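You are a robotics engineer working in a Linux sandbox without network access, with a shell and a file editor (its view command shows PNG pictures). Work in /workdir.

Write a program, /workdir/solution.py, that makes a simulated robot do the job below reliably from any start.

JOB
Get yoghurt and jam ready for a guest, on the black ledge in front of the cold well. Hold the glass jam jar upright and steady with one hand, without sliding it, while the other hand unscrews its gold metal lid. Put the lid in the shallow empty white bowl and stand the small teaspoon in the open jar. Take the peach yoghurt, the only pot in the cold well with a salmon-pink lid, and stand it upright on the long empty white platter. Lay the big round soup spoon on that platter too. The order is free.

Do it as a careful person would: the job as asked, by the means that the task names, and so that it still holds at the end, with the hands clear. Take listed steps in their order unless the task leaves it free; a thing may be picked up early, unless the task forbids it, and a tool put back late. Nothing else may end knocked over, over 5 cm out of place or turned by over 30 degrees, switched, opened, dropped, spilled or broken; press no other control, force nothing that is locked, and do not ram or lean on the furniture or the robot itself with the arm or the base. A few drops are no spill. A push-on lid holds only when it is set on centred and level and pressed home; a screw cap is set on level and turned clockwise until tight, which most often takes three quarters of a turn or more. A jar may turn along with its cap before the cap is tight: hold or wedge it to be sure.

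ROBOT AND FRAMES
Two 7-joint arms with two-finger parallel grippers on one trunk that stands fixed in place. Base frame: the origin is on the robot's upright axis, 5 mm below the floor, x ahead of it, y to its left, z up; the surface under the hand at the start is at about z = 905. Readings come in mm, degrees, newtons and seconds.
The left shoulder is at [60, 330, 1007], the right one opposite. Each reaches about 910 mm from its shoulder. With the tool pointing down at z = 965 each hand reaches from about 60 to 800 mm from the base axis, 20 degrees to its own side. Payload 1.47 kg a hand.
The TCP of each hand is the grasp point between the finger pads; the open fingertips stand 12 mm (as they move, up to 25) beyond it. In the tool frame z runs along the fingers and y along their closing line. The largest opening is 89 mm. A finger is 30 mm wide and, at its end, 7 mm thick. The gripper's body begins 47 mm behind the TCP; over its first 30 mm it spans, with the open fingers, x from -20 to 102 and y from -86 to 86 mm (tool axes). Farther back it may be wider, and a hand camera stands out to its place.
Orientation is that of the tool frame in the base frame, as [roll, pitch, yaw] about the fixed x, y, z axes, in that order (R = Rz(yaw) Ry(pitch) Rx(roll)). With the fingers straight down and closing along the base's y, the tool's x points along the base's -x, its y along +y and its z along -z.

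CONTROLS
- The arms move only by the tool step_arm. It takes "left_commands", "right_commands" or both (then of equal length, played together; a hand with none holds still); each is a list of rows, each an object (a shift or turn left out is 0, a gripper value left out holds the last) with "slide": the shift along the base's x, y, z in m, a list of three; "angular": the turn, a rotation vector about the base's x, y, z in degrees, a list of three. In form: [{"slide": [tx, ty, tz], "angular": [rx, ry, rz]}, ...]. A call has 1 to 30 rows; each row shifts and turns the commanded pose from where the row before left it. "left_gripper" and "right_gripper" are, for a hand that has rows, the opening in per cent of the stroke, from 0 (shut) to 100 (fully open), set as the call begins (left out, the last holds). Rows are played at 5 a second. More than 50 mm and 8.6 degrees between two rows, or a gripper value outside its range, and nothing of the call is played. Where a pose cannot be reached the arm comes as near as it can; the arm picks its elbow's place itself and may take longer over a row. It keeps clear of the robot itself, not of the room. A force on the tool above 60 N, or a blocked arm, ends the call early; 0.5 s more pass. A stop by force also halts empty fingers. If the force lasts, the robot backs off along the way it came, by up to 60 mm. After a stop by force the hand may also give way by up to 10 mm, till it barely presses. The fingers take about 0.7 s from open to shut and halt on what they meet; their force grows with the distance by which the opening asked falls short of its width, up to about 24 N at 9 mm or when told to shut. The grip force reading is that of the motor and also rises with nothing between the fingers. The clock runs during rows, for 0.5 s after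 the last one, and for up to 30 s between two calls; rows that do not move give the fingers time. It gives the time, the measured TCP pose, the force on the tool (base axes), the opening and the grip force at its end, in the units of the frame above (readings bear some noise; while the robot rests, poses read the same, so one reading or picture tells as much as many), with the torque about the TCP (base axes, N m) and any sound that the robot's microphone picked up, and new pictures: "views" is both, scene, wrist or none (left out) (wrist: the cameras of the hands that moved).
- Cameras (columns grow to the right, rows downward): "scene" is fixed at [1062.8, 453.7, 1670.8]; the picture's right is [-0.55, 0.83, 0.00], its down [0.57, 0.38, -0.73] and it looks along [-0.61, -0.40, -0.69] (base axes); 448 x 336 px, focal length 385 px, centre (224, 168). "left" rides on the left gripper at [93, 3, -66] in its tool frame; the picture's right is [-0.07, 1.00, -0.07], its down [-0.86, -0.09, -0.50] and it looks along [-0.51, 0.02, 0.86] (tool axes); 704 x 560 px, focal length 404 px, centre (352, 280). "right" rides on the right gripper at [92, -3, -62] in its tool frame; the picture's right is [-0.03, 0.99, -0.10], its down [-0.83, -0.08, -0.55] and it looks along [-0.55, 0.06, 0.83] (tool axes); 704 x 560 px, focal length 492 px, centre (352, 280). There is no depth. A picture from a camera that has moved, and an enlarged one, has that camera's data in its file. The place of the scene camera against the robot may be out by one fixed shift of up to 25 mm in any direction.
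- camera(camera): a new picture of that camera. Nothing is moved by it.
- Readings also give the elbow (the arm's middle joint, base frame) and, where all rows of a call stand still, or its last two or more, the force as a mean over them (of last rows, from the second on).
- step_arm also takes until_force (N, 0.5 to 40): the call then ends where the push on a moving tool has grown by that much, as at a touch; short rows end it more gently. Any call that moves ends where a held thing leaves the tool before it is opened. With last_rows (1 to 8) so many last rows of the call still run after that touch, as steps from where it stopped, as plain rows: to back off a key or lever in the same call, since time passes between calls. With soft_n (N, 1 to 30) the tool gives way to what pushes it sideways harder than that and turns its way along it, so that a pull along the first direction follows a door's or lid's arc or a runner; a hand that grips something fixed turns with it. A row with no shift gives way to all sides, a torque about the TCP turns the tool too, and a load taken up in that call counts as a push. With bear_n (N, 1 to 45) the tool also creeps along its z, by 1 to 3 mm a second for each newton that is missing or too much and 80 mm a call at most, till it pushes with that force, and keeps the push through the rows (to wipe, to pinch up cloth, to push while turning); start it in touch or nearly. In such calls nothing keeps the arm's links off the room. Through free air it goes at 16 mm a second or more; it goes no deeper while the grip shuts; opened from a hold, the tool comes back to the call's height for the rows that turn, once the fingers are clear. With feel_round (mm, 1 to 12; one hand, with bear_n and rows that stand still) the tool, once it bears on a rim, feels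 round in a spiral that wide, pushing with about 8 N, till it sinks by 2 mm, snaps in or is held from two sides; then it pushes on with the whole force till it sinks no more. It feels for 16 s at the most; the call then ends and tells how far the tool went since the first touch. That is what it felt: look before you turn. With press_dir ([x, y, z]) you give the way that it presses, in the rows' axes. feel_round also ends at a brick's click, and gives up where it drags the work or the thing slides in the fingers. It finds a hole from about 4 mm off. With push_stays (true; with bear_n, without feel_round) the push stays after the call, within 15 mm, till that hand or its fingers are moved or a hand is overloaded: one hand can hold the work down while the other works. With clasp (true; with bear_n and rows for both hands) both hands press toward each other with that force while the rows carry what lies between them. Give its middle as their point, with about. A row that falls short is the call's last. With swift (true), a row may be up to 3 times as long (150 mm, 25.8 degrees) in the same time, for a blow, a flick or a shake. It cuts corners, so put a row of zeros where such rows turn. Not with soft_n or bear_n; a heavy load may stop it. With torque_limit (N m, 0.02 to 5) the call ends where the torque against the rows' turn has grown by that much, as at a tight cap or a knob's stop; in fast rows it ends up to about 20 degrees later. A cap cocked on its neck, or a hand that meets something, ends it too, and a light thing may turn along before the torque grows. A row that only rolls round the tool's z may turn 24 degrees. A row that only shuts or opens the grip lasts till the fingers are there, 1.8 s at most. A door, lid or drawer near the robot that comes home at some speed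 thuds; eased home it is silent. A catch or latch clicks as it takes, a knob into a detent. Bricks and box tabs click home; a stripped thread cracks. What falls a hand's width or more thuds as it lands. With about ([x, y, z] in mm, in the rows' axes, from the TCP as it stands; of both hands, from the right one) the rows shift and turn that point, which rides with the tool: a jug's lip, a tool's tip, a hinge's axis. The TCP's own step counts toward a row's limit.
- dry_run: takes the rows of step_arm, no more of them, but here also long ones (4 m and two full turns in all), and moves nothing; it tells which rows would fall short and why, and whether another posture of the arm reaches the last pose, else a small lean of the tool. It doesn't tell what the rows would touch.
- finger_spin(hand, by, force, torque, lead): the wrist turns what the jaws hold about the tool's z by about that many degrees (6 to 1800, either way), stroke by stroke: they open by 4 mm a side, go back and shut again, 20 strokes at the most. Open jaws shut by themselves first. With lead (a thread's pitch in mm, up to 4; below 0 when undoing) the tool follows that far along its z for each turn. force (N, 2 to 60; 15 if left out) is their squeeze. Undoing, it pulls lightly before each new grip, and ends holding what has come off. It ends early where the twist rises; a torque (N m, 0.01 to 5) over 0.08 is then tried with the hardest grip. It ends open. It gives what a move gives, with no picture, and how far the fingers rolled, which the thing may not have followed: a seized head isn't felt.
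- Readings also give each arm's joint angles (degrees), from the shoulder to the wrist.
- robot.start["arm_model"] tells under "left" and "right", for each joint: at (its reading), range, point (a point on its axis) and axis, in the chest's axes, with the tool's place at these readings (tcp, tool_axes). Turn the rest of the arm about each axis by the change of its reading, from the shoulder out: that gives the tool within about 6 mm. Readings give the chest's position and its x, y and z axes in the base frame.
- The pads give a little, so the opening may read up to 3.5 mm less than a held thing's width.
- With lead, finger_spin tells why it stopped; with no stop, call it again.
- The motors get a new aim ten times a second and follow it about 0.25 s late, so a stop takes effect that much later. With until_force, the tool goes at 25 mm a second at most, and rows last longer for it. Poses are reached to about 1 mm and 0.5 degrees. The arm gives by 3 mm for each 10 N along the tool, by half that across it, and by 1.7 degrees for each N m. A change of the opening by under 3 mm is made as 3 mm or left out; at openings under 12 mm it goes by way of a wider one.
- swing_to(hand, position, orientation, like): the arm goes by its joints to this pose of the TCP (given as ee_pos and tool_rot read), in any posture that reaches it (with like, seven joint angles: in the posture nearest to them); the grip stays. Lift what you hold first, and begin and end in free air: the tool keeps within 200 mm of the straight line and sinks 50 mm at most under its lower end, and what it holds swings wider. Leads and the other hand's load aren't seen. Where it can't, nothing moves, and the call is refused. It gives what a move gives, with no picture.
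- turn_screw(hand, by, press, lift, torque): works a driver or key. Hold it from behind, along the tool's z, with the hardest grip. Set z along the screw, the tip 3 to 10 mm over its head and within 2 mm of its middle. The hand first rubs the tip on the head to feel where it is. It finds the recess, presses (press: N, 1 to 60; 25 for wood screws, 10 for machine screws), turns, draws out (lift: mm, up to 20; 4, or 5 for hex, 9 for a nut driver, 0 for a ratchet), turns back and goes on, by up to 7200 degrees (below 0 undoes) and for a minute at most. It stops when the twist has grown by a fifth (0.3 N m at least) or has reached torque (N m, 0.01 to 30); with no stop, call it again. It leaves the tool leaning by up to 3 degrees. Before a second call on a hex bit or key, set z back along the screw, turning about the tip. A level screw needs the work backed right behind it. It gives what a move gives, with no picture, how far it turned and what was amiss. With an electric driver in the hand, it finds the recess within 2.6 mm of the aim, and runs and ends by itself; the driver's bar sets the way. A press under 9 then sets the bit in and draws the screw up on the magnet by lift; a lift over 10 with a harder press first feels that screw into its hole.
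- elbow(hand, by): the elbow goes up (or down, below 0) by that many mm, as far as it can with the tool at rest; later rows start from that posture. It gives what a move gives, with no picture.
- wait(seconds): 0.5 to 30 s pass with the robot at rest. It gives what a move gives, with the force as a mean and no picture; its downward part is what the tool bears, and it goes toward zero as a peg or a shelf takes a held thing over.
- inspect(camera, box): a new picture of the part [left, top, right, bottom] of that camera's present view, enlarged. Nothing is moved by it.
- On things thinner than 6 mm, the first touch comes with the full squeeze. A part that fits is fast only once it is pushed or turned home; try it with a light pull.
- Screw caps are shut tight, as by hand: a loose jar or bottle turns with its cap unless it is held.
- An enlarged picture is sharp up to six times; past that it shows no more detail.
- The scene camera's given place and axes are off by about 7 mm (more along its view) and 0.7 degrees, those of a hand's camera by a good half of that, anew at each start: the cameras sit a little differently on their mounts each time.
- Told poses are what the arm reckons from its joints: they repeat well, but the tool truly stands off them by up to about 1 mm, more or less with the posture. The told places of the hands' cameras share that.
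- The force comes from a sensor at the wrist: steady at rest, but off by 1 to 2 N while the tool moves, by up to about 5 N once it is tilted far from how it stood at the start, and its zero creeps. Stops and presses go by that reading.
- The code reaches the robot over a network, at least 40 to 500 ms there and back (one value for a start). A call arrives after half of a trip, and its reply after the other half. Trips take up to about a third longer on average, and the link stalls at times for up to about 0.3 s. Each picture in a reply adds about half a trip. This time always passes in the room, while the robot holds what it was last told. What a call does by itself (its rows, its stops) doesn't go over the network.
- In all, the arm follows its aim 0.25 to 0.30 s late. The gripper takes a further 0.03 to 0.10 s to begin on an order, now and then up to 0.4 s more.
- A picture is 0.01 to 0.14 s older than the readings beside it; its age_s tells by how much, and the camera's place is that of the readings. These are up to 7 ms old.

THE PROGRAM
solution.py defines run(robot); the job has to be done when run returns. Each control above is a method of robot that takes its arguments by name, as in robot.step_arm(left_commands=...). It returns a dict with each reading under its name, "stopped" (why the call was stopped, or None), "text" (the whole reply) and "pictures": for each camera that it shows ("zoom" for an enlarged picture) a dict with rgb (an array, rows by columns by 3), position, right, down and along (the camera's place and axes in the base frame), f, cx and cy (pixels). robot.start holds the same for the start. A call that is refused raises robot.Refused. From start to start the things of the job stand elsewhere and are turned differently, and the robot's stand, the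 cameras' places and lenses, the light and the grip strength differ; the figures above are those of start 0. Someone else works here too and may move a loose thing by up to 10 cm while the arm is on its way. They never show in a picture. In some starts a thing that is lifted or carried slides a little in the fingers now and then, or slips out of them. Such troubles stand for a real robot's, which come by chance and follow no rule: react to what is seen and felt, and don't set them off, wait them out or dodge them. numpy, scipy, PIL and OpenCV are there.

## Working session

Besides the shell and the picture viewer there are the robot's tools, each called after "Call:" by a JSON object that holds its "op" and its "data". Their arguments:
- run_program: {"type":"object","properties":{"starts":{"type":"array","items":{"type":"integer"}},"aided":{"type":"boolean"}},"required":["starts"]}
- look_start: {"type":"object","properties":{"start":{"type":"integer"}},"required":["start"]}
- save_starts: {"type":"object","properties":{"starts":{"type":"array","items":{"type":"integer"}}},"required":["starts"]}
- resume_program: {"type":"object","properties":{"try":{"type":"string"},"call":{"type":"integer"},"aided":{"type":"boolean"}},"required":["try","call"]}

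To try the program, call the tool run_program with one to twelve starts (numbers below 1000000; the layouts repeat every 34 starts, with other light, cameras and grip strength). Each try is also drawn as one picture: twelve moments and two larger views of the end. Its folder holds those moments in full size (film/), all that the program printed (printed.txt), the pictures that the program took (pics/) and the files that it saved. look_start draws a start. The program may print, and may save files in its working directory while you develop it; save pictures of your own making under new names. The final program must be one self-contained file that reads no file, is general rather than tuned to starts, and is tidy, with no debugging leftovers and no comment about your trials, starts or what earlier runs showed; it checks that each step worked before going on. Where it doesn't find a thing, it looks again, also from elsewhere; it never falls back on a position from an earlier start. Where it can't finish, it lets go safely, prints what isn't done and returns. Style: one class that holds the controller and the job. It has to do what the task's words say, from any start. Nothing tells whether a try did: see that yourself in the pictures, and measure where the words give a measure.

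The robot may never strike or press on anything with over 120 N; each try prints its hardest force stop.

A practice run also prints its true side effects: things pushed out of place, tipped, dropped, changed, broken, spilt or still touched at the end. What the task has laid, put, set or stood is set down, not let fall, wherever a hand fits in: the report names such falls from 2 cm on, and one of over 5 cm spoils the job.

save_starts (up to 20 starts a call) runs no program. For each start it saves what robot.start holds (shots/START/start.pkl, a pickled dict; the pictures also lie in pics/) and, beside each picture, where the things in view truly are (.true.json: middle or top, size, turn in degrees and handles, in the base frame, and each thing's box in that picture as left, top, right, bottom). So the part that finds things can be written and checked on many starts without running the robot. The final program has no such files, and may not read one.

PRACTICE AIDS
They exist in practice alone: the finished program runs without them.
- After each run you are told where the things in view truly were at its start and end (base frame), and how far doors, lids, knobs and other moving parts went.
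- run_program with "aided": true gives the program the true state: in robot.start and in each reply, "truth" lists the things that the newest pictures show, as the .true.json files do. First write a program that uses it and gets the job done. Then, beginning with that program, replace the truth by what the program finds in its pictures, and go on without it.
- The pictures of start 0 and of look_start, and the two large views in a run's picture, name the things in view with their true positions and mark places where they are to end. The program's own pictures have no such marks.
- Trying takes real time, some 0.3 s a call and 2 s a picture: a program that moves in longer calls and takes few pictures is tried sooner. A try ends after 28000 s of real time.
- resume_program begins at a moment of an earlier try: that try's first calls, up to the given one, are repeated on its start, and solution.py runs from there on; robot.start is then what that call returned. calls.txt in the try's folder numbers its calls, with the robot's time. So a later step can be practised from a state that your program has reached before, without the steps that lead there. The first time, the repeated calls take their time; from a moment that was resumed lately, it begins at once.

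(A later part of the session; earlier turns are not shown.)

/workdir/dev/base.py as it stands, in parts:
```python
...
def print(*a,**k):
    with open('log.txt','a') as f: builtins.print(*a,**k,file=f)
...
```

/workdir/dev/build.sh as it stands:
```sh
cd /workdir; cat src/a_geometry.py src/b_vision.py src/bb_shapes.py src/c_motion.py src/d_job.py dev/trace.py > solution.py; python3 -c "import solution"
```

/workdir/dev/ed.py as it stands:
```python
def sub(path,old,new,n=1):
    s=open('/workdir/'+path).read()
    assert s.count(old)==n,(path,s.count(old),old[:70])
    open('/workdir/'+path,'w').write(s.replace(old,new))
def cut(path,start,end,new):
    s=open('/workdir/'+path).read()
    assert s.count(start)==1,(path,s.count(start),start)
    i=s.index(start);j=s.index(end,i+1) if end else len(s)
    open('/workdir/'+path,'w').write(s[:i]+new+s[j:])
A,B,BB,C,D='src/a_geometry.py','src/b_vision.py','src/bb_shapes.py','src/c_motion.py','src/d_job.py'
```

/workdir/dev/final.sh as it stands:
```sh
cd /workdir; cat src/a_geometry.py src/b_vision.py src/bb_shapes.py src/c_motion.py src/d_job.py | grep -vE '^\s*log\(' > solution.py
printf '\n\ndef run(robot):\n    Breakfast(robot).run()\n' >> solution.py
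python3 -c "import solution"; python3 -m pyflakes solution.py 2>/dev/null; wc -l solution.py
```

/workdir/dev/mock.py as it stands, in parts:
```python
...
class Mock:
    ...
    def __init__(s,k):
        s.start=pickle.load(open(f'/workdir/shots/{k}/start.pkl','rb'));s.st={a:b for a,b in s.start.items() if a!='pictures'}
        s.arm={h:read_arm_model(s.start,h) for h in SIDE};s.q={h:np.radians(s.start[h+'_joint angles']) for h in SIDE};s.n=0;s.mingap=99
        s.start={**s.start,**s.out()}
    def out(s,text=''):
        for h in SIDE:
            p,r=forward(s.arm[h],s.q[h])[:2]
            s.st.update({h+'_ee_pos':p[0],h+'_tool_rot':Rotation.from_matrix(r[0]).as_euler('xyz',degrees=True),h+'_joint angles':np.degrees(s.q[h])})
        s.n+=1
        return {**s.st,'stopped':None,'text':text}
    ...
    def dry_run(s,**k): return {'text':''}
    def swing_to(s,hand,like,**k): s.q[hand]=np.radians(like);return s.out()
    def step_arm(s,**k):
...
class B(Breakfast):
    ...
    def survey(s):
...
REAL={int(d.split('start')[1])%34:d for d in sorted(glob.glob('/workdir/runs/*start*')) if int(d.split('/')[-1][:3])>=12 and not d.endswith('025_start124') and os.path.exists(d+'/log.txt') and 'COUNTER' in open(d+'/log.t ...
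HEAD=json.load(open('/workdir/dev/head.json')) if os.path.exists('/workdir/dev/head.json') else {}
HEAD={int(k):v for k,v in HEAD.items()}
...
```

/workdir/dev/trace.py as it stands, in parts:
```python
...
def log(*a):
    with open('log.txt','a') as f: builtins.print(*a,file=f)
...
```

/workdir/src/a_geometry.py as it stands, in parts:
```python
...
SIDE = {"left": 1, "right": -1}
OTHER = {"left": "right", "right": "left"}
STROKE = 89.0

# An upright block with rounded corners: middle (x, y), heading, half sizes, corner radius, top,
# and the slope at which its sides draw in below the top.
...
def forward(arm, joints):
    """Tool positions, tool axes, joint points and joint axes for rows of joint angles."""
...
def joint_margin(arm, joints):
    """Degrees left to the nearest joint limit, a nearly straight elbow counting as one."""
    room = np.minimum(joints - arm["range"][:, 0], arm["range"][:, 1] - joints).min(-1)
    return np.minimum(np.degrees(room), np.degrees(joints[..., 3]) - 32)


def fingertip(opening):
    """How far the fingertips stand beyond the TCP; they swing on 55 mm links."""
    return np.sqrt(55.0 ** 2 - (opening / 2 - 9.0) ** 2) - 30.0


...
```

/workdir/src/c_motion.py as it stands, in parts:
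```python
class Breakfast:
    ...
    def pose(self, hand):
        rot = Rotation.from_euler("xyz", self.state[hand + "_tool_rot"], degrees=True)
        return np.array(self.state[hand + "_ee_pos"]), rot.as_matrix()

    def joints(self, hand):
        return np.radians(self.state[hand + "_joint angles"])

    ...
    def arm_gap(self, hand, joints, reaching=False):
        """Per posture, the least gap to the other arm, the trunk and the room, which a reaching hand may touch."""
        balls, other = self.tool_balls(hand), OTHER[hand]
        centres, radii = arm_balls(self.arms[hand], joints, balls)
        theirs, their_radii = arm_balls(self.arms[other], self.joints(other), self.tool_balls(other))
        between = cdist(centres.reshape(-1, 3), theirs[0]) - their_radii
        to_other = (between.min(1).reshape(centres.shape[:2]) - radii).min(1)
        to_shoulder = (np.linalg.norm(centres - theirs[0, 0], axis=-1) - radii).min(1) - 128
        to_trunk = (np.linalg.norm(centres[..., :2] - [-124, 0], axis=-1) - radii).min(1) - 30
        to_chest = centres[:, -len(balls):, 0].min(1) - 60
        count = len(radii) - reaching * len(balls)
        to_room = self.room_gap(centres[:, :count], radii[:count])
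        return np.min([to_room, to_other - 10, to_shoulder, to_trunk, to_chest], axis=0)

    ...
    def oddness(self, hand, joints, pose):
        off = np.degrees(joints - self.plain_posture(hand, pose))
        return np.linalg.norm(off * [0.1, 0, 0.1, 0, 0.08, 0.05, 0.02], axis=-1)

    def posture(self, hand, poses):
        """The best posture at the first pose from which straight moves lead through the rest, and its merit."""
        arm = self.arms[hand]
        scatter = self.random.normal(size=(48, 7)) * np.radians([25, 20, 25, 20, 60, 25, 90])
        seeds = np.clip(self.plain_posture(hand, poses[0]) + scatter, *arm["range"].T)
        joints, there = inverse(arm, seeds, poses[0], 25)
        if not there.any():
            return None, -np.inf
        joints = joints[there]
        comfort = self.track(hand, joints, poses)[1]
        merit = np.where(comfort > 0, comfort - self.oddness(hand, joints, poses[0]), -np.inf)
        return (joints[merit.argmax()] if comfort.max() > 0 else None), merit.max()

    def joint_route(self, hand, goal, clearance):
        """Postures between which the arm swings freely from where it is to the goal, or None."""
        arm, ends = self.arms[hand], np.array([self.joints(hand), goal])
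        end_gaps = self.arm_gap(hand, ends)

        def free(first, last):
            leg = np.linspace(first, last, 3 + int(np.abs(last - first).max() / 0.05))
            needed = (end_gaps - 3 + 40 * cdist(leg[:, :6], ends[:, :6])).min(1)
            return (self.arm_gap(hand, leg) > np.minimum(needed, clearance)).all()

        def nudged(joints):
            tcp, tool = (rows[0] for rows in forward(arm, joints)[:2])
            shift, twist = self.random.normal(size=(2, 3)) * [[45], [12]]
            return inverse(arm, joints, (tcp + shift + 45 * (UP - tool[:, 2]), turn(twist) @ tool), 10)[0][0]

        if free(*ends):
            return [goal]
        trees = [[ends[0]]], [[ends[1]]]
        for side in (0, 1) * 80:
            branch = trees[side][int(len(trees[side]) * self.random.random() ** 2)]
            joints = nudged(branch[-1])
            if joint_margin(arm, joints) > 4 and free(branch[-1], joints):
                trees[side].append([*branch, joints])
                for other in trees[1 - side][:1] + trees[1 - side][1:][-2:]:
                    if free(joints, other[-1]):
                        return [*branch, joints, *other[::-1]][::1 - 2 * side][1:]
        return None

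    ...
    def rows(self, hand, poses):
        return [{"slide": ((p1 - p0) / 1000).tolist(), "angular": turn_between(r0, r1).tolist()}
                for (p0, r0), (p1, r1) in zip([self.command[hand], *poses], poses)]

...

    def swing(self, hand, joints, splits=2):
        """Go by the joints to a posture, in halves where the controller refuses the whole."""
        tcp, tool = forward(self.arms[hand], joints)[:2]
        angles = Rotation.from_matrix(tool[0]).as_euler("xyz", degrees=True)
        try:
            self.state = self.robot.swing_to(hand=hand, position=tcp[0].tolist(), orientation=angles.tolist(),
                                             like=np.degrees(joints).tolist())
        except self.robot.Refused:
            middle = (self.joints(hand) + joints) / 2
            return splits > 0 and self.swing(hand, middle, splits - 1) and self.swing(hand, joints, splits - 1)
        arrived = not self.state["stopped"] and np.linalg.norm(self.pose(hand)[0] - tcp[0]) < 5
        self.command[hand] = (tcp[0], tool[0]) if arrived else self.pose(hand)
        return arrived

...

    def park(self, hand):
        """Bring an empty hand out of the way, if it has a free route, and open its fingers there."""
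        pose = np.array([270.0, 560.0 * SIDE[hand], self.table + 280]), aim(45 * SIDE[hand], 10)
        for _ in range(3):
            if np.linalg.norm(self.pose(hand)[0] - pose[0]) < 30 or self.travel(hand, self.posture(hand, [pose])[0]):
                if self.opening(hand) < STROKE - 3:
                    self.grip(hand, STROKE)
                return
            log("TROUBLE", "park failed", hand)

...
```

```bash
cd /workdir && python3 - <<'EOF'
import sys; sys.path.insert(0,'/workdir/dev')
from ed import *
s=open(C).read()
i=s.index("    def swing(self"); j=s.index("    def park(self")
s=s[:i]+'''    def swing(self, hand, joints):
        """Go by the joints to a posture. Tells whether the arm has it: the controller may refuse or pick another."""
        tcp, tool, points, _ = (rows[0] for rows in forward(self.arms[hand], joints))
        angles = Rotation.from_matrix(tool).as_euler("xyz", degrees=True)
        try:
            self.state = self.robot.swing_to(hand=hand, position=tcp.tolist(), orientation=angles.tolist(),
                                             like=np.degrees(joints).tolist())
        except self.robot.Refused:
            return False
        arrived = not self.state["stopped"] and np.linalg.norm(self.pose(hand)[0] - tcp) < 5
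        self.command[hand] = (tcp, tool) if arrived else self.pose(hand)
        return arrived and np.abs(forward(self.arms[hand], self.joints(hand))[2] - points).max() < 40

    def travel(self, hand, goal):
        """Bring an empty hand through free air to a posture. Tells whether it got there.

        Short swings keep the arm to its route; if it strays all the same, a new route starts from where it is.
        """
        for _ in range(3):
            route = None if goal is None else self.joint_route(hand, goal, 25) or self.joint_route(hand, goal, 12)
            if route is None:
                break
            if all(self.swing(hand, stop) for stop in short_swings([self.joints(hand), *route])):
                return True
            log("TROUBLE", "strayed", hand)
            if self.state["stopped"]:
                break
        return False

'''+s[j:]
open(C,'w').write(s)
sub(A,'''def fingertip(opening):''','''def lean_back(joints):
    """Degrees by which the upper arm leans back too far: there a swing may end in quite another posture."""
    return np.maximum(-np.degrees(joints[..., 1]) - 54, 0)


def short_swings(postures):
    """Postures a short swing apart, along straight legs from the first one through the others."""
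    stops = []
    for first, last in zip(postures, postures[1:]):
        count = 1 + int(np.abs((last - first) / np.radians([22, 22, 22, 22, 22, 22, 45])).max())
        stops += list(np.linspace(first, last, count + 1)[1:])
    return stops


def fingertip(opening):''')
sub(C,'''        merit = np.where(comfort > 0, comfort - self.oddness(hand, joints, poses[0]), -np.inf)
''','''        merit = np.where(comfort > 0, comfort - self.oddness(hand, joints, poses[0]) - 3 * lean_back(joints), -np.inf)
''')
sub(C,'''            if joint_margin(arm, joints) > 4 and free(branch[-1], joints):''','''            sound = joint_margin(arm, joints) > 4 and lean_back(joints) <= lean_back(branch[-1])
            if sound and free(branch[-1], joints):''')
EOF
sh dev/build.sh; sed -n 80,130p dev/mock.py
```

```text
import glob
REAL={int(d.split('start')[1])%34:d for d in sorted(glob.glob('/workdir/runs/*start*')) if int(d.split('/')[-1][:3])>=12 and not d.endswith('025_start124') and os.path.exists(d+'/log.txt') and 'COUNTER' in open(d+'/log.txt').read()}
HEAD=json.load(open('/workdir/dev/head.json')) if os.path.exists('/workdir/dev/head.json') else {}
HEAD={int(k):v for k,v in HEAD.items()}
def one(a):
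    k,seed=a;L=[];S.log=lambda *x:L.append(x);S.print=lambda *x:L.append(('PRINT',*x))
    r=Mock(k);b=B(r);b.k=k;b.seed=seed;t=time.time()
    try: b.run()
    except Exception: L.append(('CRASH',S.traceback.format_exc()[-500:]))
    o=[]
    for x in L:
        if x[0]=='GRASP': o.append(f'{x[1][:3]}:{x[2][0]} h{x[4]} l{x[5]}'+(f' a{x[6][0]:.0f} d{-x[6][2]:.0f}' if x[1]=='pot' else ''))
        elif x[0]=='CARRY': o.append(f'>{x[3]}/{x[4]}^{x[8]}')
        elif x[0]=='JARPLAN': o.append(f'J{x[1]}:{x[2][0][1][0]}{x[2][0][2]}/{x[2][0][0]}')
        elif x[0]=='SWEEP' and x[1]==9 or x[0] in('NOTE','FELT','TROUBLE') or x[-1]==[]: pass
        else: o.append('['+' '.join(map(str,x))+']')
    o=[a for a,b in zip(o,[0]+o) if a!=b];s=' '.join(o)
    if os.environ.get('V') is None and '[' not in s and len(o)<=12: return f'{k}:ok{len(o)//2}{o[2].split(":")[0]}'
    return f'\n{k} {time.time()-t:.0f}s '+s[:int(os.environ.get('V',330))]+'\n'
if __name__=='__main__':
    from multiprocessing import Pool
    ks=eval(sys.argv[1]);seed=int(sys.argv[2]) if len(sys.argv)>2 else 0
    with Pool(2) as p:
        for l in p.imap(one,[(k,seed) for k in ks]): print(l,flush=True,end=' ')
```

```bash
cd /workdir && python3 - <<'EOF'
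import sys; sys.path.insert(0,'/workdir/dev')
from ed import *
M='dev/mock.py'
sub(M,"o.append(f'>{x[3]}/{x[4]}^{x[8]}')","o.append(f'>{x[3]}^{x[7]}')")
sub(M,"or x[-1]==[]: pass","or x[-1]==[] or x[-1]=='all is served': pass")
sub(M,"s.q[hand]=np.radians(like);return s.out()","s.q[hand]=np.radians(like);s.sw.append((round(like[1]),[f.name for f in S.traceback.extract_stack() if f.name in('look','park','approach','open_jar','sweep','look_around')][-2:]));return s.out()")
sub(M,"s.n=0;s.mingap=99","s.n=0;s.mingap=99;s.sw=[]")
sub(M,"    if os.environ.get('V') is None and","    bad=[x for x in r.sw if x[0]<-58];k=f'{k}({len(r.sw)}'+(f' {len(bad)}x{min(bad)[0]} {\"/\".join(min(bad)[1])}' if bad else '')+')'\n    if os.environ.get('V') is None and")
EOF
time python3 dev/mock.py "range(34)"
```

```text
0(130):ok5J54 1(115):ok4J32 2(122):ok4J56 3(133):ok5J35 4(124):ok4J24 5(127):ok4J23 6(122):ok5J41 7(137):ok5J5 8(125):ok4J3 9(117):ok4J46 10(124):ok4J18 11(124):ok4J34 12(124):ok5J40 13(115):ok4J36 14(138):ok5J31 15(117):ok4J13 16(126):ok4J9 17(126):ok4J11 18(116):ok4J30 19(127 1x-61 look):ok4J18 20(135 1x-61 look):ok4J7 21(124):ok4J19 22(124):ok4J16 23(149):ok6J30 24(114):ok4J20 25(120):ok4J3 26(116):ok4J44 27(132):ok5J19 28(128):ok4J24 29(130):ok5J44 30(130 1x-60 look):ok4J37 31(132):ok5J36 32(117):ok4J45 33(127):ok5J37 
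real	4m9.703s
user	7m58.704s
sys	0m0.365s
```

```bash
cd /workdir && cat > dev/flip.py <<'EOF'
import sys; sys.path.insert(0,'/workdir/dev')
from mock import *
S.log=lambda *a:0
r=Mock(4);b=B(r);b.k=4;b.seed=0;b.survey()
F=[('left',[-73,-56,10,112,-129,-71,157]),('left',[-6,-48,20,145,118,-67,-87]),('left',[54,-41,-2,113,118,-81,-100]),('left',[36,-35,-6,136,100,-76,-81]),('left',[42,-48,-9,114,143,-72,-144]),
('right',[70,-60,-12,147,127,-50,-105]),('right',[-65,-58,12,129,-141,-66,144]),('right',[-9,-15,-4,96,-107,-67,117]),('right',[-29,-42,0,127,-132,-78,107]),('right',[-56,62,174,163,72,-94,-95]),('right',[151,50,-132,172,149,67,-128]),('left',[151,-52,-73,170,20,-80,-55]),('left',[144,64,-107,168,-22,-84,68])]
P={h:r.q[h].copy() for h in SIDE}
for h,q in F:
    res=[]
    for k in range(4):
        r.q=dict(P);r.q[h]=np.radians(q);b.state=r.out()
        if q[0]==151: r.st[h+'_width']=48;b.state=r.out()
        route=b.joint_route(h,P[h],25) or b.joint_route(h,P[h],12)
        res.append(route and (len(route),len(short_swings([r.q[h],*route])),int(np.degrees(min(x[1] for x in route)))))
    print(h,q,round(b.arm_gap(h,r.q[h])[0]),res,flush=True)
EOF
time python3 dev/flip.py
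```

```text
left [-73, -56, 10, 112, -129, -71, 157] 77 [(1, 8, -35), (1, 8, -35), (1, 8, -35), (1, 8, -35)]
left [-6, -48, 20, 145, 118, -67, -87] 105 [(1, 8, -35), (1, 8, -35), (1, 8, -35), (1, 8, -35)]
left [54, -41, -2, 113, 118, -81, -100] 152 [(1, 8, -35), (1, 8, -35), (1, 8, -35), (1, 8, -35)]
left [36, -35, -6, 136, 100, -76, -81] 207 [(1, 8, -35), (1, 8, -35), (1, 8, -35), (1, 8, -35)]
left [42, -48, -9, 114, 143, -72, -144] 142 [(1, 8, -35), (1, 8, -35), (1, 8, -35), (1, 8, -35)]
right [70, -60, -12, 147, 127, -50, -105] 161 [(1, 7, -35), (1, 7, -35), (1, 7, -35), (1, 7, -35)]
right [-65, -58, 12, 129, -141, -66, 144] 76 [(1, 8, -35), (1, 8, -35), (1, 8, -35), (1, 8, -35)]
right [-9, -15, -4, 96, -107, -67, 117] 187 [(1, 8, -35), (1, 8, -35), (1, 8, -35), (1, 8, -35)]
right [-29, -42, 0, 127, -132, -78, 107] 145 [(1, 8, -35), (1, 8, -35), (1, 8, -35), (1, 8, -35)]
right [-56, 62, 174, 163, 72, -94, -95] 75 [(3, 13, -35), (2, 12, -35), (2, 12, -35), (2, 11, -35)]
right [151, 50, -132, 172, 149, 67, -128] 26 [(4, 15, -35), (4, 15, -35), (4, 15, -35), (5, 16, -35)]
left [151, -52, -73, 170, 20, -80, -55] 122 [(1, 10, -35), (1, 10, -35), (1, 10, -35), (1, 10, -35)]
left [144, 64, -107, 168, -22, -84, 68] 48 [(5, 17, -35), (5, 16, -39), (4, 19, -35), (2, 13, -35)]
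real	0m3.544s
user	0m3.407s
sys	0m0.120s
```

```bash
cd /workdir && python3 - <<'EOF'
import sys; sys.path.insert(0,'/workdir/dev')
from ed import *
sub(C,'''"""Per posture, the least gap to the other arm, the trunk and the room, which a reaching hand may touch."""''',
'''"""Per posture, the least gap to the robot itself and to the room, which a reaching hand may touch."""''')
sub(C,'''        count = len(radii) - reaching * len(balls)
''','''        spans = np.linalg.norm(centres[:, -len(balls):, None] - centres[:, None, :ARM_BALLS], axis=-1)
        to_own = (spans - balls[:, 3:] - radii[:ARM_BALLS]).min((1, 2))
        count = len(radii) - reaching * len(balls)
''')
sub(C,"[to_room, to_other - 10, to_shoulder","[to_room, to_other - 10, to_own + 20, to_shoulder")
sub(A,"STROKE = 89.0\n","STROKE = 89.0\nARM_BALLS = 13  # so many of the balls that enclose an arm lie before its wrist\n")
sub(C,'''    def joint_route(self, hand, goal, clearance):''','''    def joint_route(self, hand, goal, clearance, detour):''')
sub(C,"        if free(*ends):\n","        if not detour and free(*ends):\n")
sub(C,'''        for _ in range(3):
            route = None if goal is None else self.joint_route(hand, goal, 25) or self.joint_route(hand, goal, 12)
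''','''        if goal is None:
            return False
        for detour in (False, True, True):
            route = self.joint_route(hand, goal, 25, detour) or self.joint_route(hand, goal, 12, detour)
''')
EOF
sh dev/build.sh; time python3 dev/mock.py "[7,8,14,16,20,23,25,4,19,30]"
```

```text
7(137):ok5J5 8(125):ok4J3 14(138):ok5J31 16(131):ok4J9 20(135 1x-61 look):ok4J7 23(139):ok6J30 25(120):ok4J3 4(124):ok4J24 19(127 1x-61 look):ok4J18 30(130 1x-60 look):ok4J37 
real	1m13.788s
user	2m17.958s
sys	0m0.156s
```

Call:
{"op": "run_program", "data": {"starts": [174,118,125,126,121,108], "aided": true}}

```text
start 174: the program ran to its end; ended at 860 s after 474 calls; force stops 0; side effects: none; picture: runs/040_start174/film.png
truly, at the start (base frame, mm): apricot jam jar middle [505.0, -102.0, 948.0], turned 75.0 degrees; lid middle [505.0, -102.0, 996.0], turned 75.0 degrees; spare bowl top [513.0, -306.0, 902.0], turned 112.0 degrees; teaspoon middle [496.0, -478.0, 903.0], turned -29.0 degrees; peach yoghurt pot middle [735.0, -309.0, 799.0], turned -19.0 degrees; spare platter middle [494.0, 162.0, 907.0], turned -91.0 degrees; soup spoon middle [344.0, 35.0, 906.0], turned -97.0 degrees; spare bowl middle [513.0, -306.0, 921.0], turned 112.0 degrees; fridge thermostat middle [288.0, -206.0, 786.0], turned to -25.0 degrees (shut -75.0, open 75.0); fridge switch middle [297.0, -121.0, 789.0], turned to 10.0 degrees (shut -10.0, open 10.0)
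truly, at the end (base frame, mm): apricot jam jar middle [505.0, -102.0, 948.0], turned 75.0 degrees; lid middle [511.0, -305.0, 909.0], turned 40.0 degrees; spare bowl top [513.0, -306.0, 902.0], turned 112.0 degrees; jam top [505.0, -102.0, 900.0], turned 75.0 degrees; peach yoghurt pot middle [492.0, 68.0, 933.0], turned -3.0 degrees; spare platter middle [494.0, 162.0, 907.0], turned -91.0 degrees; soup spoon middle [481.0, 199.0, 910.0], turned -91.0 degrees; spare bowl middle [513.0, -306.0, 921.0], turned 112.0 degrees; cereal bowl middle [577.0, -769.0, 930.0], turned -54.0 degrees
truly, parts that move: fridge thermostat turns from -75 (shut) to 75 (open) degrees: -25 at the start, -25 to -25 on the way, -25 at the end; fridge switch turns from -10 (shut) to 10 (open) degrees: 10 at the start, 10 to 10 on the way, 10 at the end; kitchen scale tare button slides from 0 (shut) to 2 (open) mm: -0 at the start, -0 to -0 on the way, -0 at the end
the teaspoon didn't get to the jar
the teaspoon slipped out of the right hand
the teaspoon didn't get to the jar
the teaspoon slipped out of the right hand
all is served

start 118: the program ran to its end; ended at 515 s after 316 calls; force stops 0; side effects: none; picture: runs/040_start118/film.png
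truly, at the start (base frame, mm): apricot jam jar middle [388.0, -251.0, 958.0], turned 62.0 degrees; lid middle [388.0, -251.0, 1007.0], turned 127.0 degrees; spare bowl top [451.0, -515.0, 913.0], turned -83.0 degrees; teaspoon middle [375.0, -385.0, 914.0], turned -5.0 degrees; jam top [388.0, -251.0, 911.0], turned 62.0 degrees; peach yoghurt pot middle [724.0, -346.0, 810.0], turned -23.0 degrees; spare platter middle [481.0, -15.0, 917.0], turned -95.0 degrees; soup spoon middle [336.0, -83.0, 916.0], turned 94.0 degrees; spare bowl middle [451.0, -515.0, 932.0], turned -83.0 degrees; kitchen scale tare button middle [634.0, -636.0, 926.0], slid to -0.0 (shut 0.0, open 2.0); fridge switch middle [300.0, -129.0, 800.0], turned to 10.0 degrees (shut -10.0, open 10.0); foil lid middle [655.0, -57.0, 838.0], its own corners [[631.0, -56.0, 823.0], [645.0, -74.0, 863.0], [680.0, -58.0, 854.0], [665.0, -41.0, 816.0]], 64% lying open; foil lid middle [657.0, -27.0, 832.0], its own corners [[638.0, -6.0, 826.0], [640.0, -52.0, 823.0], [676.0, -48.0, 839.0], [672.0, -4.0, 841.0]], 100% lying open; cream cheese portion middle [658.0, -64.0, 834.0], turned -48.0 degrees; fridge thermostat middle [285.0, -213.0, 797.0], turned to -25.0 degrees (shut -75.0, open 75.0); kitchen scale middle [708.0, -565.0, 916.0], turned -79.0 degrees
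truly, at the end (base frame, mm): apricot jam jar middle [387.0, -251.0, 958.0], turned 62.0 degrees; lid middle [453.0, -516.0, 920.0], turned 9.0 degrees; spare bowl top [451.0, -514.0, 913.0], turned -82.0 degrees; teaspoon middle [388.0, -250.0, 974.0], turned -97.0 degrees; jam top [387.0, -251.0, 911.0], turned 62.0 degrees; peach yoghurt pot middle [474.0, -107.0, 944.0], turned -23.0 degrees; spare platter middle [481.0, -15.0, 917.0], turned -95.0 degrees; soup spoon middle [468.0, 22.0, 920.0], turned 100.0 degrees; spare bowl middle [451.0, -514.0, 932.0], turned -82.0 degrees; side plate middle [507.0, 777.0, 948.0], turned -100.0 degrees; side plate middle [507.0, 777.0, 942.0], turned -105.0 degrees; side plate middle [507.0, 777.0, 935.0], turned -93.0 degrees; side plate middle [508.0, 777.0, 929.0], turned -92.0 degrees; side plate middle [508.0, 777.0, 923.0], turned -99.0 degrees; side plate middle [507.0, 777.0, 917.0], turned -113.0 degrees
truly, parts that move: kitchen scale tare button slides from 0 (shut) to 2 (open) mm: -0 at the start, -0 to -0 on the way, -0 at the end; fridge switch turns from -10 (shut) to 10 (open) degrees: 10 at the start, 10 to 10 on the way, 10 at the end; fridge thermostat turns from -75 (shut) to 75 (open) degrees: -25 at the start, -25 to -25 on the way, -25 at the end; cold well thermostat turns from -75 (shut) to 75 (open) degrees: -25 at the start, -25 to -25 on the way, -25 at the end; glass cupboard drawer slides from 0 (shut) to 475 (open) mm: 0 at the start, 0 to 0 on the way, 0 at the end
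all is served

start 125: the program ran to its end; ended at 536 s after 354 calls; force stops 0; side effects: none; picture: runs/040_start125/film.png
truly, at the start (base frame, mm): apricot jam jar middle [371.0, 214.0, 951.0], turned -120.0 degrees; lid middle [371.0, 214.0, 1000.0], turned -87.0 degrees; spare bowl top [546.0, -266.0, 906.0], turned -4.0 degrees; teaspoon middle [423.0, 43.0, 907.0], turned 118.0 degrees; jam top [371.0, 214.0, 904.0], turned -120.0 degrees; peach yoghurt pot middle [789.0, -175.0, 803.0], turned -15.0 degrees; spare platter middle [486.0, 446.0, 910.0], turned -87.0 degrees; soup spoon middle [356.0, 386.0, 909.0], turned -99.0 degrees; fridge switch middle [339.0, -18.0, 792.0], turned to 10.0 degrees (shut -10.0, open 10.0); fridge thermostat middle [336.0, -103.0, 790.0], turned to -25.0 degrees (shut -75.0, open 75.0); spare bowl middle [546.0, -266.0, 925.0], turned -4.0 degrees
truly, at the end (base frame, mm): apricot jam jar middle [370.0, 215.0, 951.0], turned -119.0 degrees; lid middle [545.0, -264.0, 913.0], turned 155.0 degrees; spare bowl top [545.0, -265.0, 906.0], turned -3.0 degrees; teaspoon middle [371.0, 213.0, 967.0], turned 91.0 degrees; peach yoghurt pot middle [491.0, 355.0, 937.0], turned -16.0 degrees; spare platter middle [486.0, 446.0, 910.0], turned -87.0 degrees; soup spoon middle [468.0, 481.0, 913.0], turned -102.0 degrees; foil lid middle [491.0, 353.0, 970.0], its own corners [[460.0, 337.0, 970.0], [509.0, 323.0, 970.0], [523.0, 372.0, 970.0], [474.0, 387.0, 970.0]], 100% lying open; side plate middle [365.0, 917.0, 941.0], turned -92.0 degrees
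truly, parts that move: fridge switch turns from -10 (shut) to 10 (open) degrees: 10 at the start, 10 to 10 on the way, 10 at the end; fridge thermostat turns from -75 (shut) to 75 (open) degrees: -25 at the start, -25 to -25 on the way, -25 at the end; kitchen scale tare button slides from 0 (shut) to 2 (open) mm: -0 at the start, -0 to -0 on the way, -0 at the end; glass cupboard drawer slides from 0 (shut) to 475 (open) mm: 0 at the start, 0 to 0 on the way, 0 at the end; cold well thermostat turns from -75 (shut) to 75 (open) degrees: -25 at the start, -25 to -25 on the way, -25 at the end; cooling switch turns from -10 (shut) to 10 (open) degrees: 10 at the start, 10 to 10 on the way, 10 at the end; canopy light switch turns from -10 (shut) to 10 (open) degrees: 10 at the start, 10 to 10 on the way, 10 at the end
all is served

start 126: the program ran to its end; ended at 459 s after 300 calls; force stops 0; side effects: none; picture: runs/040_start126/film.png
truly, at the start (base frame, mm): apricot jam jar middle [419.0, -118.0, 952.0], turned 0.0 degrees; lid middle [419.0, -118.0, 1000.0], turned 0.0 degrees; spare bowl top [390.0, -427.0, 907.0], turned 120.0 degrees; teaspoon middle [322.0, -133.0, 908.0], turned -97.0 degrees; jam top [419.0, -118.0, 905.0], turned 0.0 degrees; peach yoghurt pot middle [728.0, -250.0, 804.0], turned -20.0 degrees; spare platter middle [506.0, 333.0, 911.0], turned 82.0 degrees; soup spoon middle [389.0, 61.0, 910.0], turned 47.0 degrees; spare bowl middle [390.0, -427.0, 926.0], turned 120.0 degrees; fridge switch middle [294.0, -55.0, 793.0], turned to 10.0 degrees (shut -10.0, open 10.0); fridge thermostat middle [284.0, -140.0, 791.0], turned to -25.0 degrees (shut -75.0, open 75.0); foil lid middle [624.0, -7.0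, 828.0], its own corners [[596.0, -10.0, 830.0], [633.0, -35.0, 837.0], [653.0, -3.0, 827.0], [616.0, 20.0, 820.0]], 100% lying open; foil lid middle [645.0, 35.0, 832.0], its own corners [[621.0, 35.0, 817.0], [636.0, 18.0, 856.0], [670.0, 35.0, 847.0], [654.0, 51.0, 810.0]], 64% lying open; foil lid middle [645.0, 65.0, 826.0], its own corners [[625.0, 85.0, 820.0], [630.0, 40.0, 817.0], [665.0, 45.0, 833.0], [659.0, 89.0, 835.0]], 100% lying open; cream cheese portion middle [648.0, 28.0, 828.0], turned -45.0 degrees; foil lid middle [654.0, -5.0, 829.0], its own corners [[643.0, -20.0, 851.0], [668.0, 18.0, 845.0], [665.0, 10.0, 807.0], [641.0, -26.0, 814.0]], 21% lying open
truly, at the end (base frame, mm): apricot jam jar middle [418.0, -118.0, 952.0], turned 0.0 degrees; lid middle [388.0, -426.0, 914.0], turned -40.0 degrees; spare bowl top [389.0, -428.0, 907.0], turned 121.0 degrees; teaspoon middle [418.0, -117.0, 968.0], turned -56.0 degrees; peach yoghurt pot middle [492.0, 241.0, 938.0], turned -5.0 degrees; spare platter middle [506.0, 333.0, 911.0], turned 82.0 degrees; soup spoon middle [494.0, 370.0, 914.0], turned 67.0 degrees; spare bowl middle [389.0, -428.0, 926.0], turned 121.0 degrees; side plate middle [455.0, 860.0, 942.0], turned -97.0 degrees; side plate middle [455.0, 860.0, 935.0], turned -102.0 degrees; side plate middle [455.0, 860.0, 929.0], turned -90.0 degrees; side plate middle [455.0, 860.0, 923.0], turned -89.0 degrees; foil lid middle [492.0, 239.0, 971.0], its own corners [[464.0, 218.0, 971.0], [515.0, 213.0, 971.0], [520.0, 265.0, 971.0], [468.0, 269.0, 971.0]], 100% lying open; side plate middle [455.0, 860.0, 917.0], turned -96.0 degrees; side plate middle [455.0, 860.0, 911.0], turned -110.0 degrees
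truly, parts that move: fridge switch turns from -10 (shut) to 10 (open) degrees: 10 at the start, 10 to 10 on the way, 10 at the end; fridge thermostat turns from -75 (shut) to 75 (open) degrees: -25 at the start, -25 to -25 on the way, -25 at the end; kitchen scale tare button slides from 0 (shut) to 2 (open) mm: -0 at the start, -0 to -0 on the way, -0 at the end; glass cupboard drawer slides from 0 (shut) to 475 (open) mm: 0 at the start, 0 to 0 on the way, 0 at the end
all is served

start 121: the program ran to its end; ended at 481 s after 285 calls; force stops 0; side effects: none; picture: runs/040_start121/film.png
truly, at the start (base frame, mm): apricot jam jar middle [387.0, -129.0, 942.0], turned 165.0 degrees; lid middle [387.0, -129.0, 991.0], turned -117.0 degrees; spare bowl top [381.0, -488.0, 897.0], turned 5.0 degrees; teaspoon middle [429.0, -235.0, 898.0], turned 175.0 degrees; peach yoghurt pot middle [689.0, -301.0, 794.0], turned -22.0 degrees; spare platter middle [445.0, 114.0, 901.0], turned -94.0 degrees; soup spoon middle [293.0, 73.0, 900.0], turned 93.0 degrees; spare bowl middle [381.0, -488.0, 916.0], turned 5.0 degrees; fridge thermostat middle [248.0, -177.0, 781.0], turned to -25.0 degrees (shut -75.0, open 75.0); fridge switch middle [261.0, -92.0, 784.0], turned to 10.0 degrees (shut -10.0, open 10.0); foil lid middle [592.0, -54.0, 818.0], its own corners [[564.0, -57.0, 820.0], [600.0, -83.0, 827.0], [621.0, -52.0, 817.0], [585.0, -27.0, 810.0]], 100% lying open
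truly, at the end (base frame, mm): apricot jam jar middle [387.0, -130.0, 942.0], turned 164.0 degrees; lid middle [380.0, -489.0, 904.0], turned 122.0 degrees; spare bowl top [381.0, -488.0, 897.0], turned 5.0 degrees; jam top [387.0, -130.0, 895.0], turned 164.0 degrees; peach yoghurt pot middle [438.0, 21.0, 928.0], turned -22.0 degrees; spare platter middle [445.0, 114.0, 901.0], turned -94.0 degrees; soup spoon middle [431.0, 149.0, 904.0], turned 101.0 degrees; spare bowl middle [381.0, -488.0, 916.0], turned 5.0 degrees; kitchen scale tare button middle [552.0, -584.0, 910.0], slid to -0.0 (shut 0.0, open 2.0)
truly, parts that move: fridge thermostat turns from -75 (shut) to 75 (open) degrees: -25 at the start, -25 to -25 on the way, -25 at the end; fridge switch turns from -10 (shut) to 10 (open) degrees: 10 at the start, 10 to 10 on the way, 10 at the end; kitchen scale tare button slides from 0 (shut) to 2 (open) mm: -0 at the start, -0 to -0 on the way, -0 at the end; glass cupboard drawer slides from 0 (shut) to 475 (open) mm: 0 at the start, 0 to 0 on the way, 0 at the end
all is served

start 108: the program ran to its end; ended at 453 s after 303 calls; force stops 0; side effects: none; picture: runs/040_start108/film.png
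truly, at the start (base frame, mm): apricot jam jar middle [389.0, -120.0, 951.0], turned -4.0 degrees; lid middle [389.0, -120.0, 1000.0], turned 78.0 degrees; spare bowl top [512.0, -333.0, 905.0], turned 99.0 degrees; teaspoon middle [513.0, -144.0, 907.0], turned -16.0 degrees; jam top [389.0, -120.0, 903.0], turned -4.0 degrees; peach yoghurt pot middle [778.0, -188.0, 802.0], turned -16.0 degrees; spare platter middle [492.0, 245.0, 910.0], turned -88.0 degrees; soup spoon middle [355.0, 191.0, 909.0], turned -84.0 degrees; spare bowl middle [512.0, -333.0, 924.0], turned 99.0 degrees; fridge thermostat middle [327.0, -109.0, 790.0], turned to -25.0 degrees (shut -75.0, open 75.0); fridge switch middle [331.0, -23.0, 792.0], turned to 10.0 degrees (shut -10.0, open 10.0); kitchen scale tare button middle [621.0, -421.0, 919.0], slid to -0.0 (shut 0.0, open 2.0)
truly, at the end (base frame, mm): apricot jam jar middle [390.0, -118.0, 951.0], turned -3.0 degrees; lid middle [509.0, -332.0, 912.0], turned -42.0 degrees; spare bowl top [511.0, -333.0, 905.0], turned 99.0 degrees; teaspoon middle [390.0, -116.0, 966.0], turned -110.0 degrees; jam top [390.0, -118.0, 903.0], turned -3.0 degrees; peach yoghurt pot middle [495.0, 155.0, 936.0], turned -1.0 degrees; spare platter middle [492.0, 245.0, 910.0], turned -88.0 degrees; soup spoon middle [477.0, 281.0, 913.0], turned -88.0 degrees; spare bowl middle [511.0, -333.0, 924.0], turned 99.0 degrees; side plate middle [428.0, 901.0, 940.0], turned -93.0 degrees
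truly, parts that move: fridge thermostat turns from -75 (shut) to 75 (open) degrees: -25 at the start, -25 to -25 on the way, -25 at the end; fridge switch turns from -10 (shut) to 10 (open) degrees: 10 at the start, 10 to 10 on the way, 10 at the end; kitchen scale tare button slides from 0 (shut) to 2 (open) mm: -0 at the start, -0 to -0 on the way, -0 at the end; cold well thermostat turns from -75 (shut) to 75 (open) degrees: -25 at the start, -25 to -25 on the way, -25 at the end
all is served
```

```bash
cd /workdir && for f in runs/040*/log.txt; do grep -E "^[0-9]+ |^REFUSED|strayed|park failed" $f | grep -B2 -E "strayed|REFUSED|park failed| off ([3-9][0-9]|[0-9]{3})" | sed -E 's/F \[[^]]*\] w [0-9. ]+//; s/travel\/<genexpr>\///' | cut -c1-150 | sed "s|^|$(echo $f | cut -d/ -f2 | sed s/_start/:/) |"; done | head -40; grep -E "TRUE tea|GRASP tea|SLIPPED|TROUBLE|take_flat/close_on|FIND tea|CARRY tea|deliver/carry/move" runs/040_start174/log.txt | cut -c1-170 | tail -32 | head -26
```

```text
040:125 95 swing r 0  t 137.2 [509.4, 71.1, 1191.3] [-133, -62, -8] q [71, -8, -18, 122, 60, -11, -38] off 5  
040:125 96 swing r 0  t 139.2 [423.8, 134.2, 1164.0] [-137, -66, -3] q [79, -3, -11, 124, 67, -28, -40] off 18  
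040:125 97 swing r 0  t 140.7 [318.5, 159.5, 1140.6] [-152, -73, 10] q [86, 1, 0, 125, 77, -46, -47] off 31  
GRASP teaspoon right [ 452.6 -454.1  922.7] 151 12 [-48.  -0.   4.]
277 take_flat/close_on/grip r 1 {'right_gripper': 0.0} t 523.9 [453.4, -454.4, 924.4] [-180, -12, 151] F [0.5, 1.2, 0.1] w 8.2 28.0 q [-95, 62, 102, 117, -50, 94, -128]  
      TRUE tea [493, -477, 905] -29.0 0 [898.0, 913.0] [[476.0, -467.0, 905.0]]
CARRY teaspoon right 8 [ 357. -137.  926.] 135 top 100
      TRUE tea [492, -476, 930] -29.0 2 [920.0, 939.0] [[475.0, -467.0, 930.0]]
      TRUE tea [387, -169, 952] -46.0 2 [943.0, 962.0] [[374.0, -156.0, 953.0]]
      TRUE tea [388, -169, 926] -46.0 2 [916.0, 935.0] [[374.0, -156.0, 926.0]]
      TRUE tea [388, -169, 909] -46.0 2 [899.0, 918.0] [[374.0, -156.0, 909.0]]
      TRUE tea [388, -169, 903] -46.0 1 [896.0, 911.0] [[374.0, -156.0, 903.0]]
GRASP teaspoon right [ 356.2 -136.8  923.2] 134 12 [-48.   0.   4.]
324 take_flat/close_on/grip r 1 {'right_gripper': 0.0} t 609.1 [355.8, -136.2, 924.4] [180, -12, 134] F [0.5, 0.9, 0.1] w 8.2 27.7 q [26, -17, 1, 141, 14, 60, -115]   
      TRUE tea [388, -169, 906] -46.0 0 [898.0, 913.0] [[375.0, -155.0, 905.0]]
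CARRY teaspoon right 5 [ 505. -104. 1020.] 134 top 244
335 deliver/carry/move r 4  t 626.4 [355.5, -136.4, 947.4] [180, -12, 134] F [0.4, 1.1, 0.0] w 0.0 22.8 q [26, -19, 1, 139, 13, 64, -114]  stopped in row 4 (right hand): 
      TRUE tea [387, -168, 903] -46.0 0 [896.0, 911.0] [[373.0, -154.0, 903.0]]
TROUBLE the teaspoon didn't get to the jar
SLIPPED teaspoon [ 388. -170.  919.]
FIND teaspoon 2 [([386.0, -168.0, 895.0], 314, 0.89), ([298.0, -347.0, 903.0], 84, 0.56), ([464.0, 2.0, 898.0], 195, 0.46), ([386.0, -168.0, 895.0], 314, 0.89), ([301.0, 
GRASP teaspoon right [ 353.2 -134.2  922.7] 134 12 [-49.  -0.   4.]
366 take_flat/close_on/grip r 1 {'right_gripper': 0.0} t 680.5 [354.2, -134.9, 924.2] [-180, -12, 134] F [0.2, 0.9, 0.3] w 8.2 28.2 q [28, -17, 0, 142, 13, 60, -114]   
      TRUE tea [386, -168, 906] -46.0 0 [898.0, 913.0] [[373.0, -154.0, 905.0]]
CARRY teaspoon right 5 [ 505. -103. 1020.] 126 top 244
378 deliver/carry/move r 5  t 698.1 [354.1, -134.7, 948.1] [-180, -12, 134] F [0.2, 0.8, -0.2] w 8.2 27.6 q [28, -19, -1, 139, 12, 64, -113]   
      TRUE tea [386, -168, 927] -46.0 0 [920.0, 934.0] [[373.0, -154.0, 927.0]]
379 deliver/carry/move r 22  t 703.4 [506.3, -102.8, 1141.1] [-166, -89, 116] F [-0.2, 1.1, -0.4] w 8.2 27.8 q [6, 34, -10, 76, 77, 131, -117]   
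      TRUE tea [500, -95, 1092] -52.0 77 [1022.0, 1161.0] [[497.0, -92.0, 1110.0]]
```

```bash
cd /workdir && sh dev/final.sh; cp -r src bak/src_041; cp solution.py bak/final_041.py; grep -n "log(" solution.py | cut -c1-80; awk 'length>120' solution.py
```

```text
1514 solution.py
216:            "warmth": cv2.GaussianBlur(1.5 * np.log((rgb[..., 0] + 16) / (rg
302:    fine, ground = (cv2.GaussianBlur(np.log(view["rgb"].mean(-1) + 12), (0, 
305:    peaks = (blob == cv2.dilate(blob, np.ones((7, 7)))) & (fine > around + 0
```

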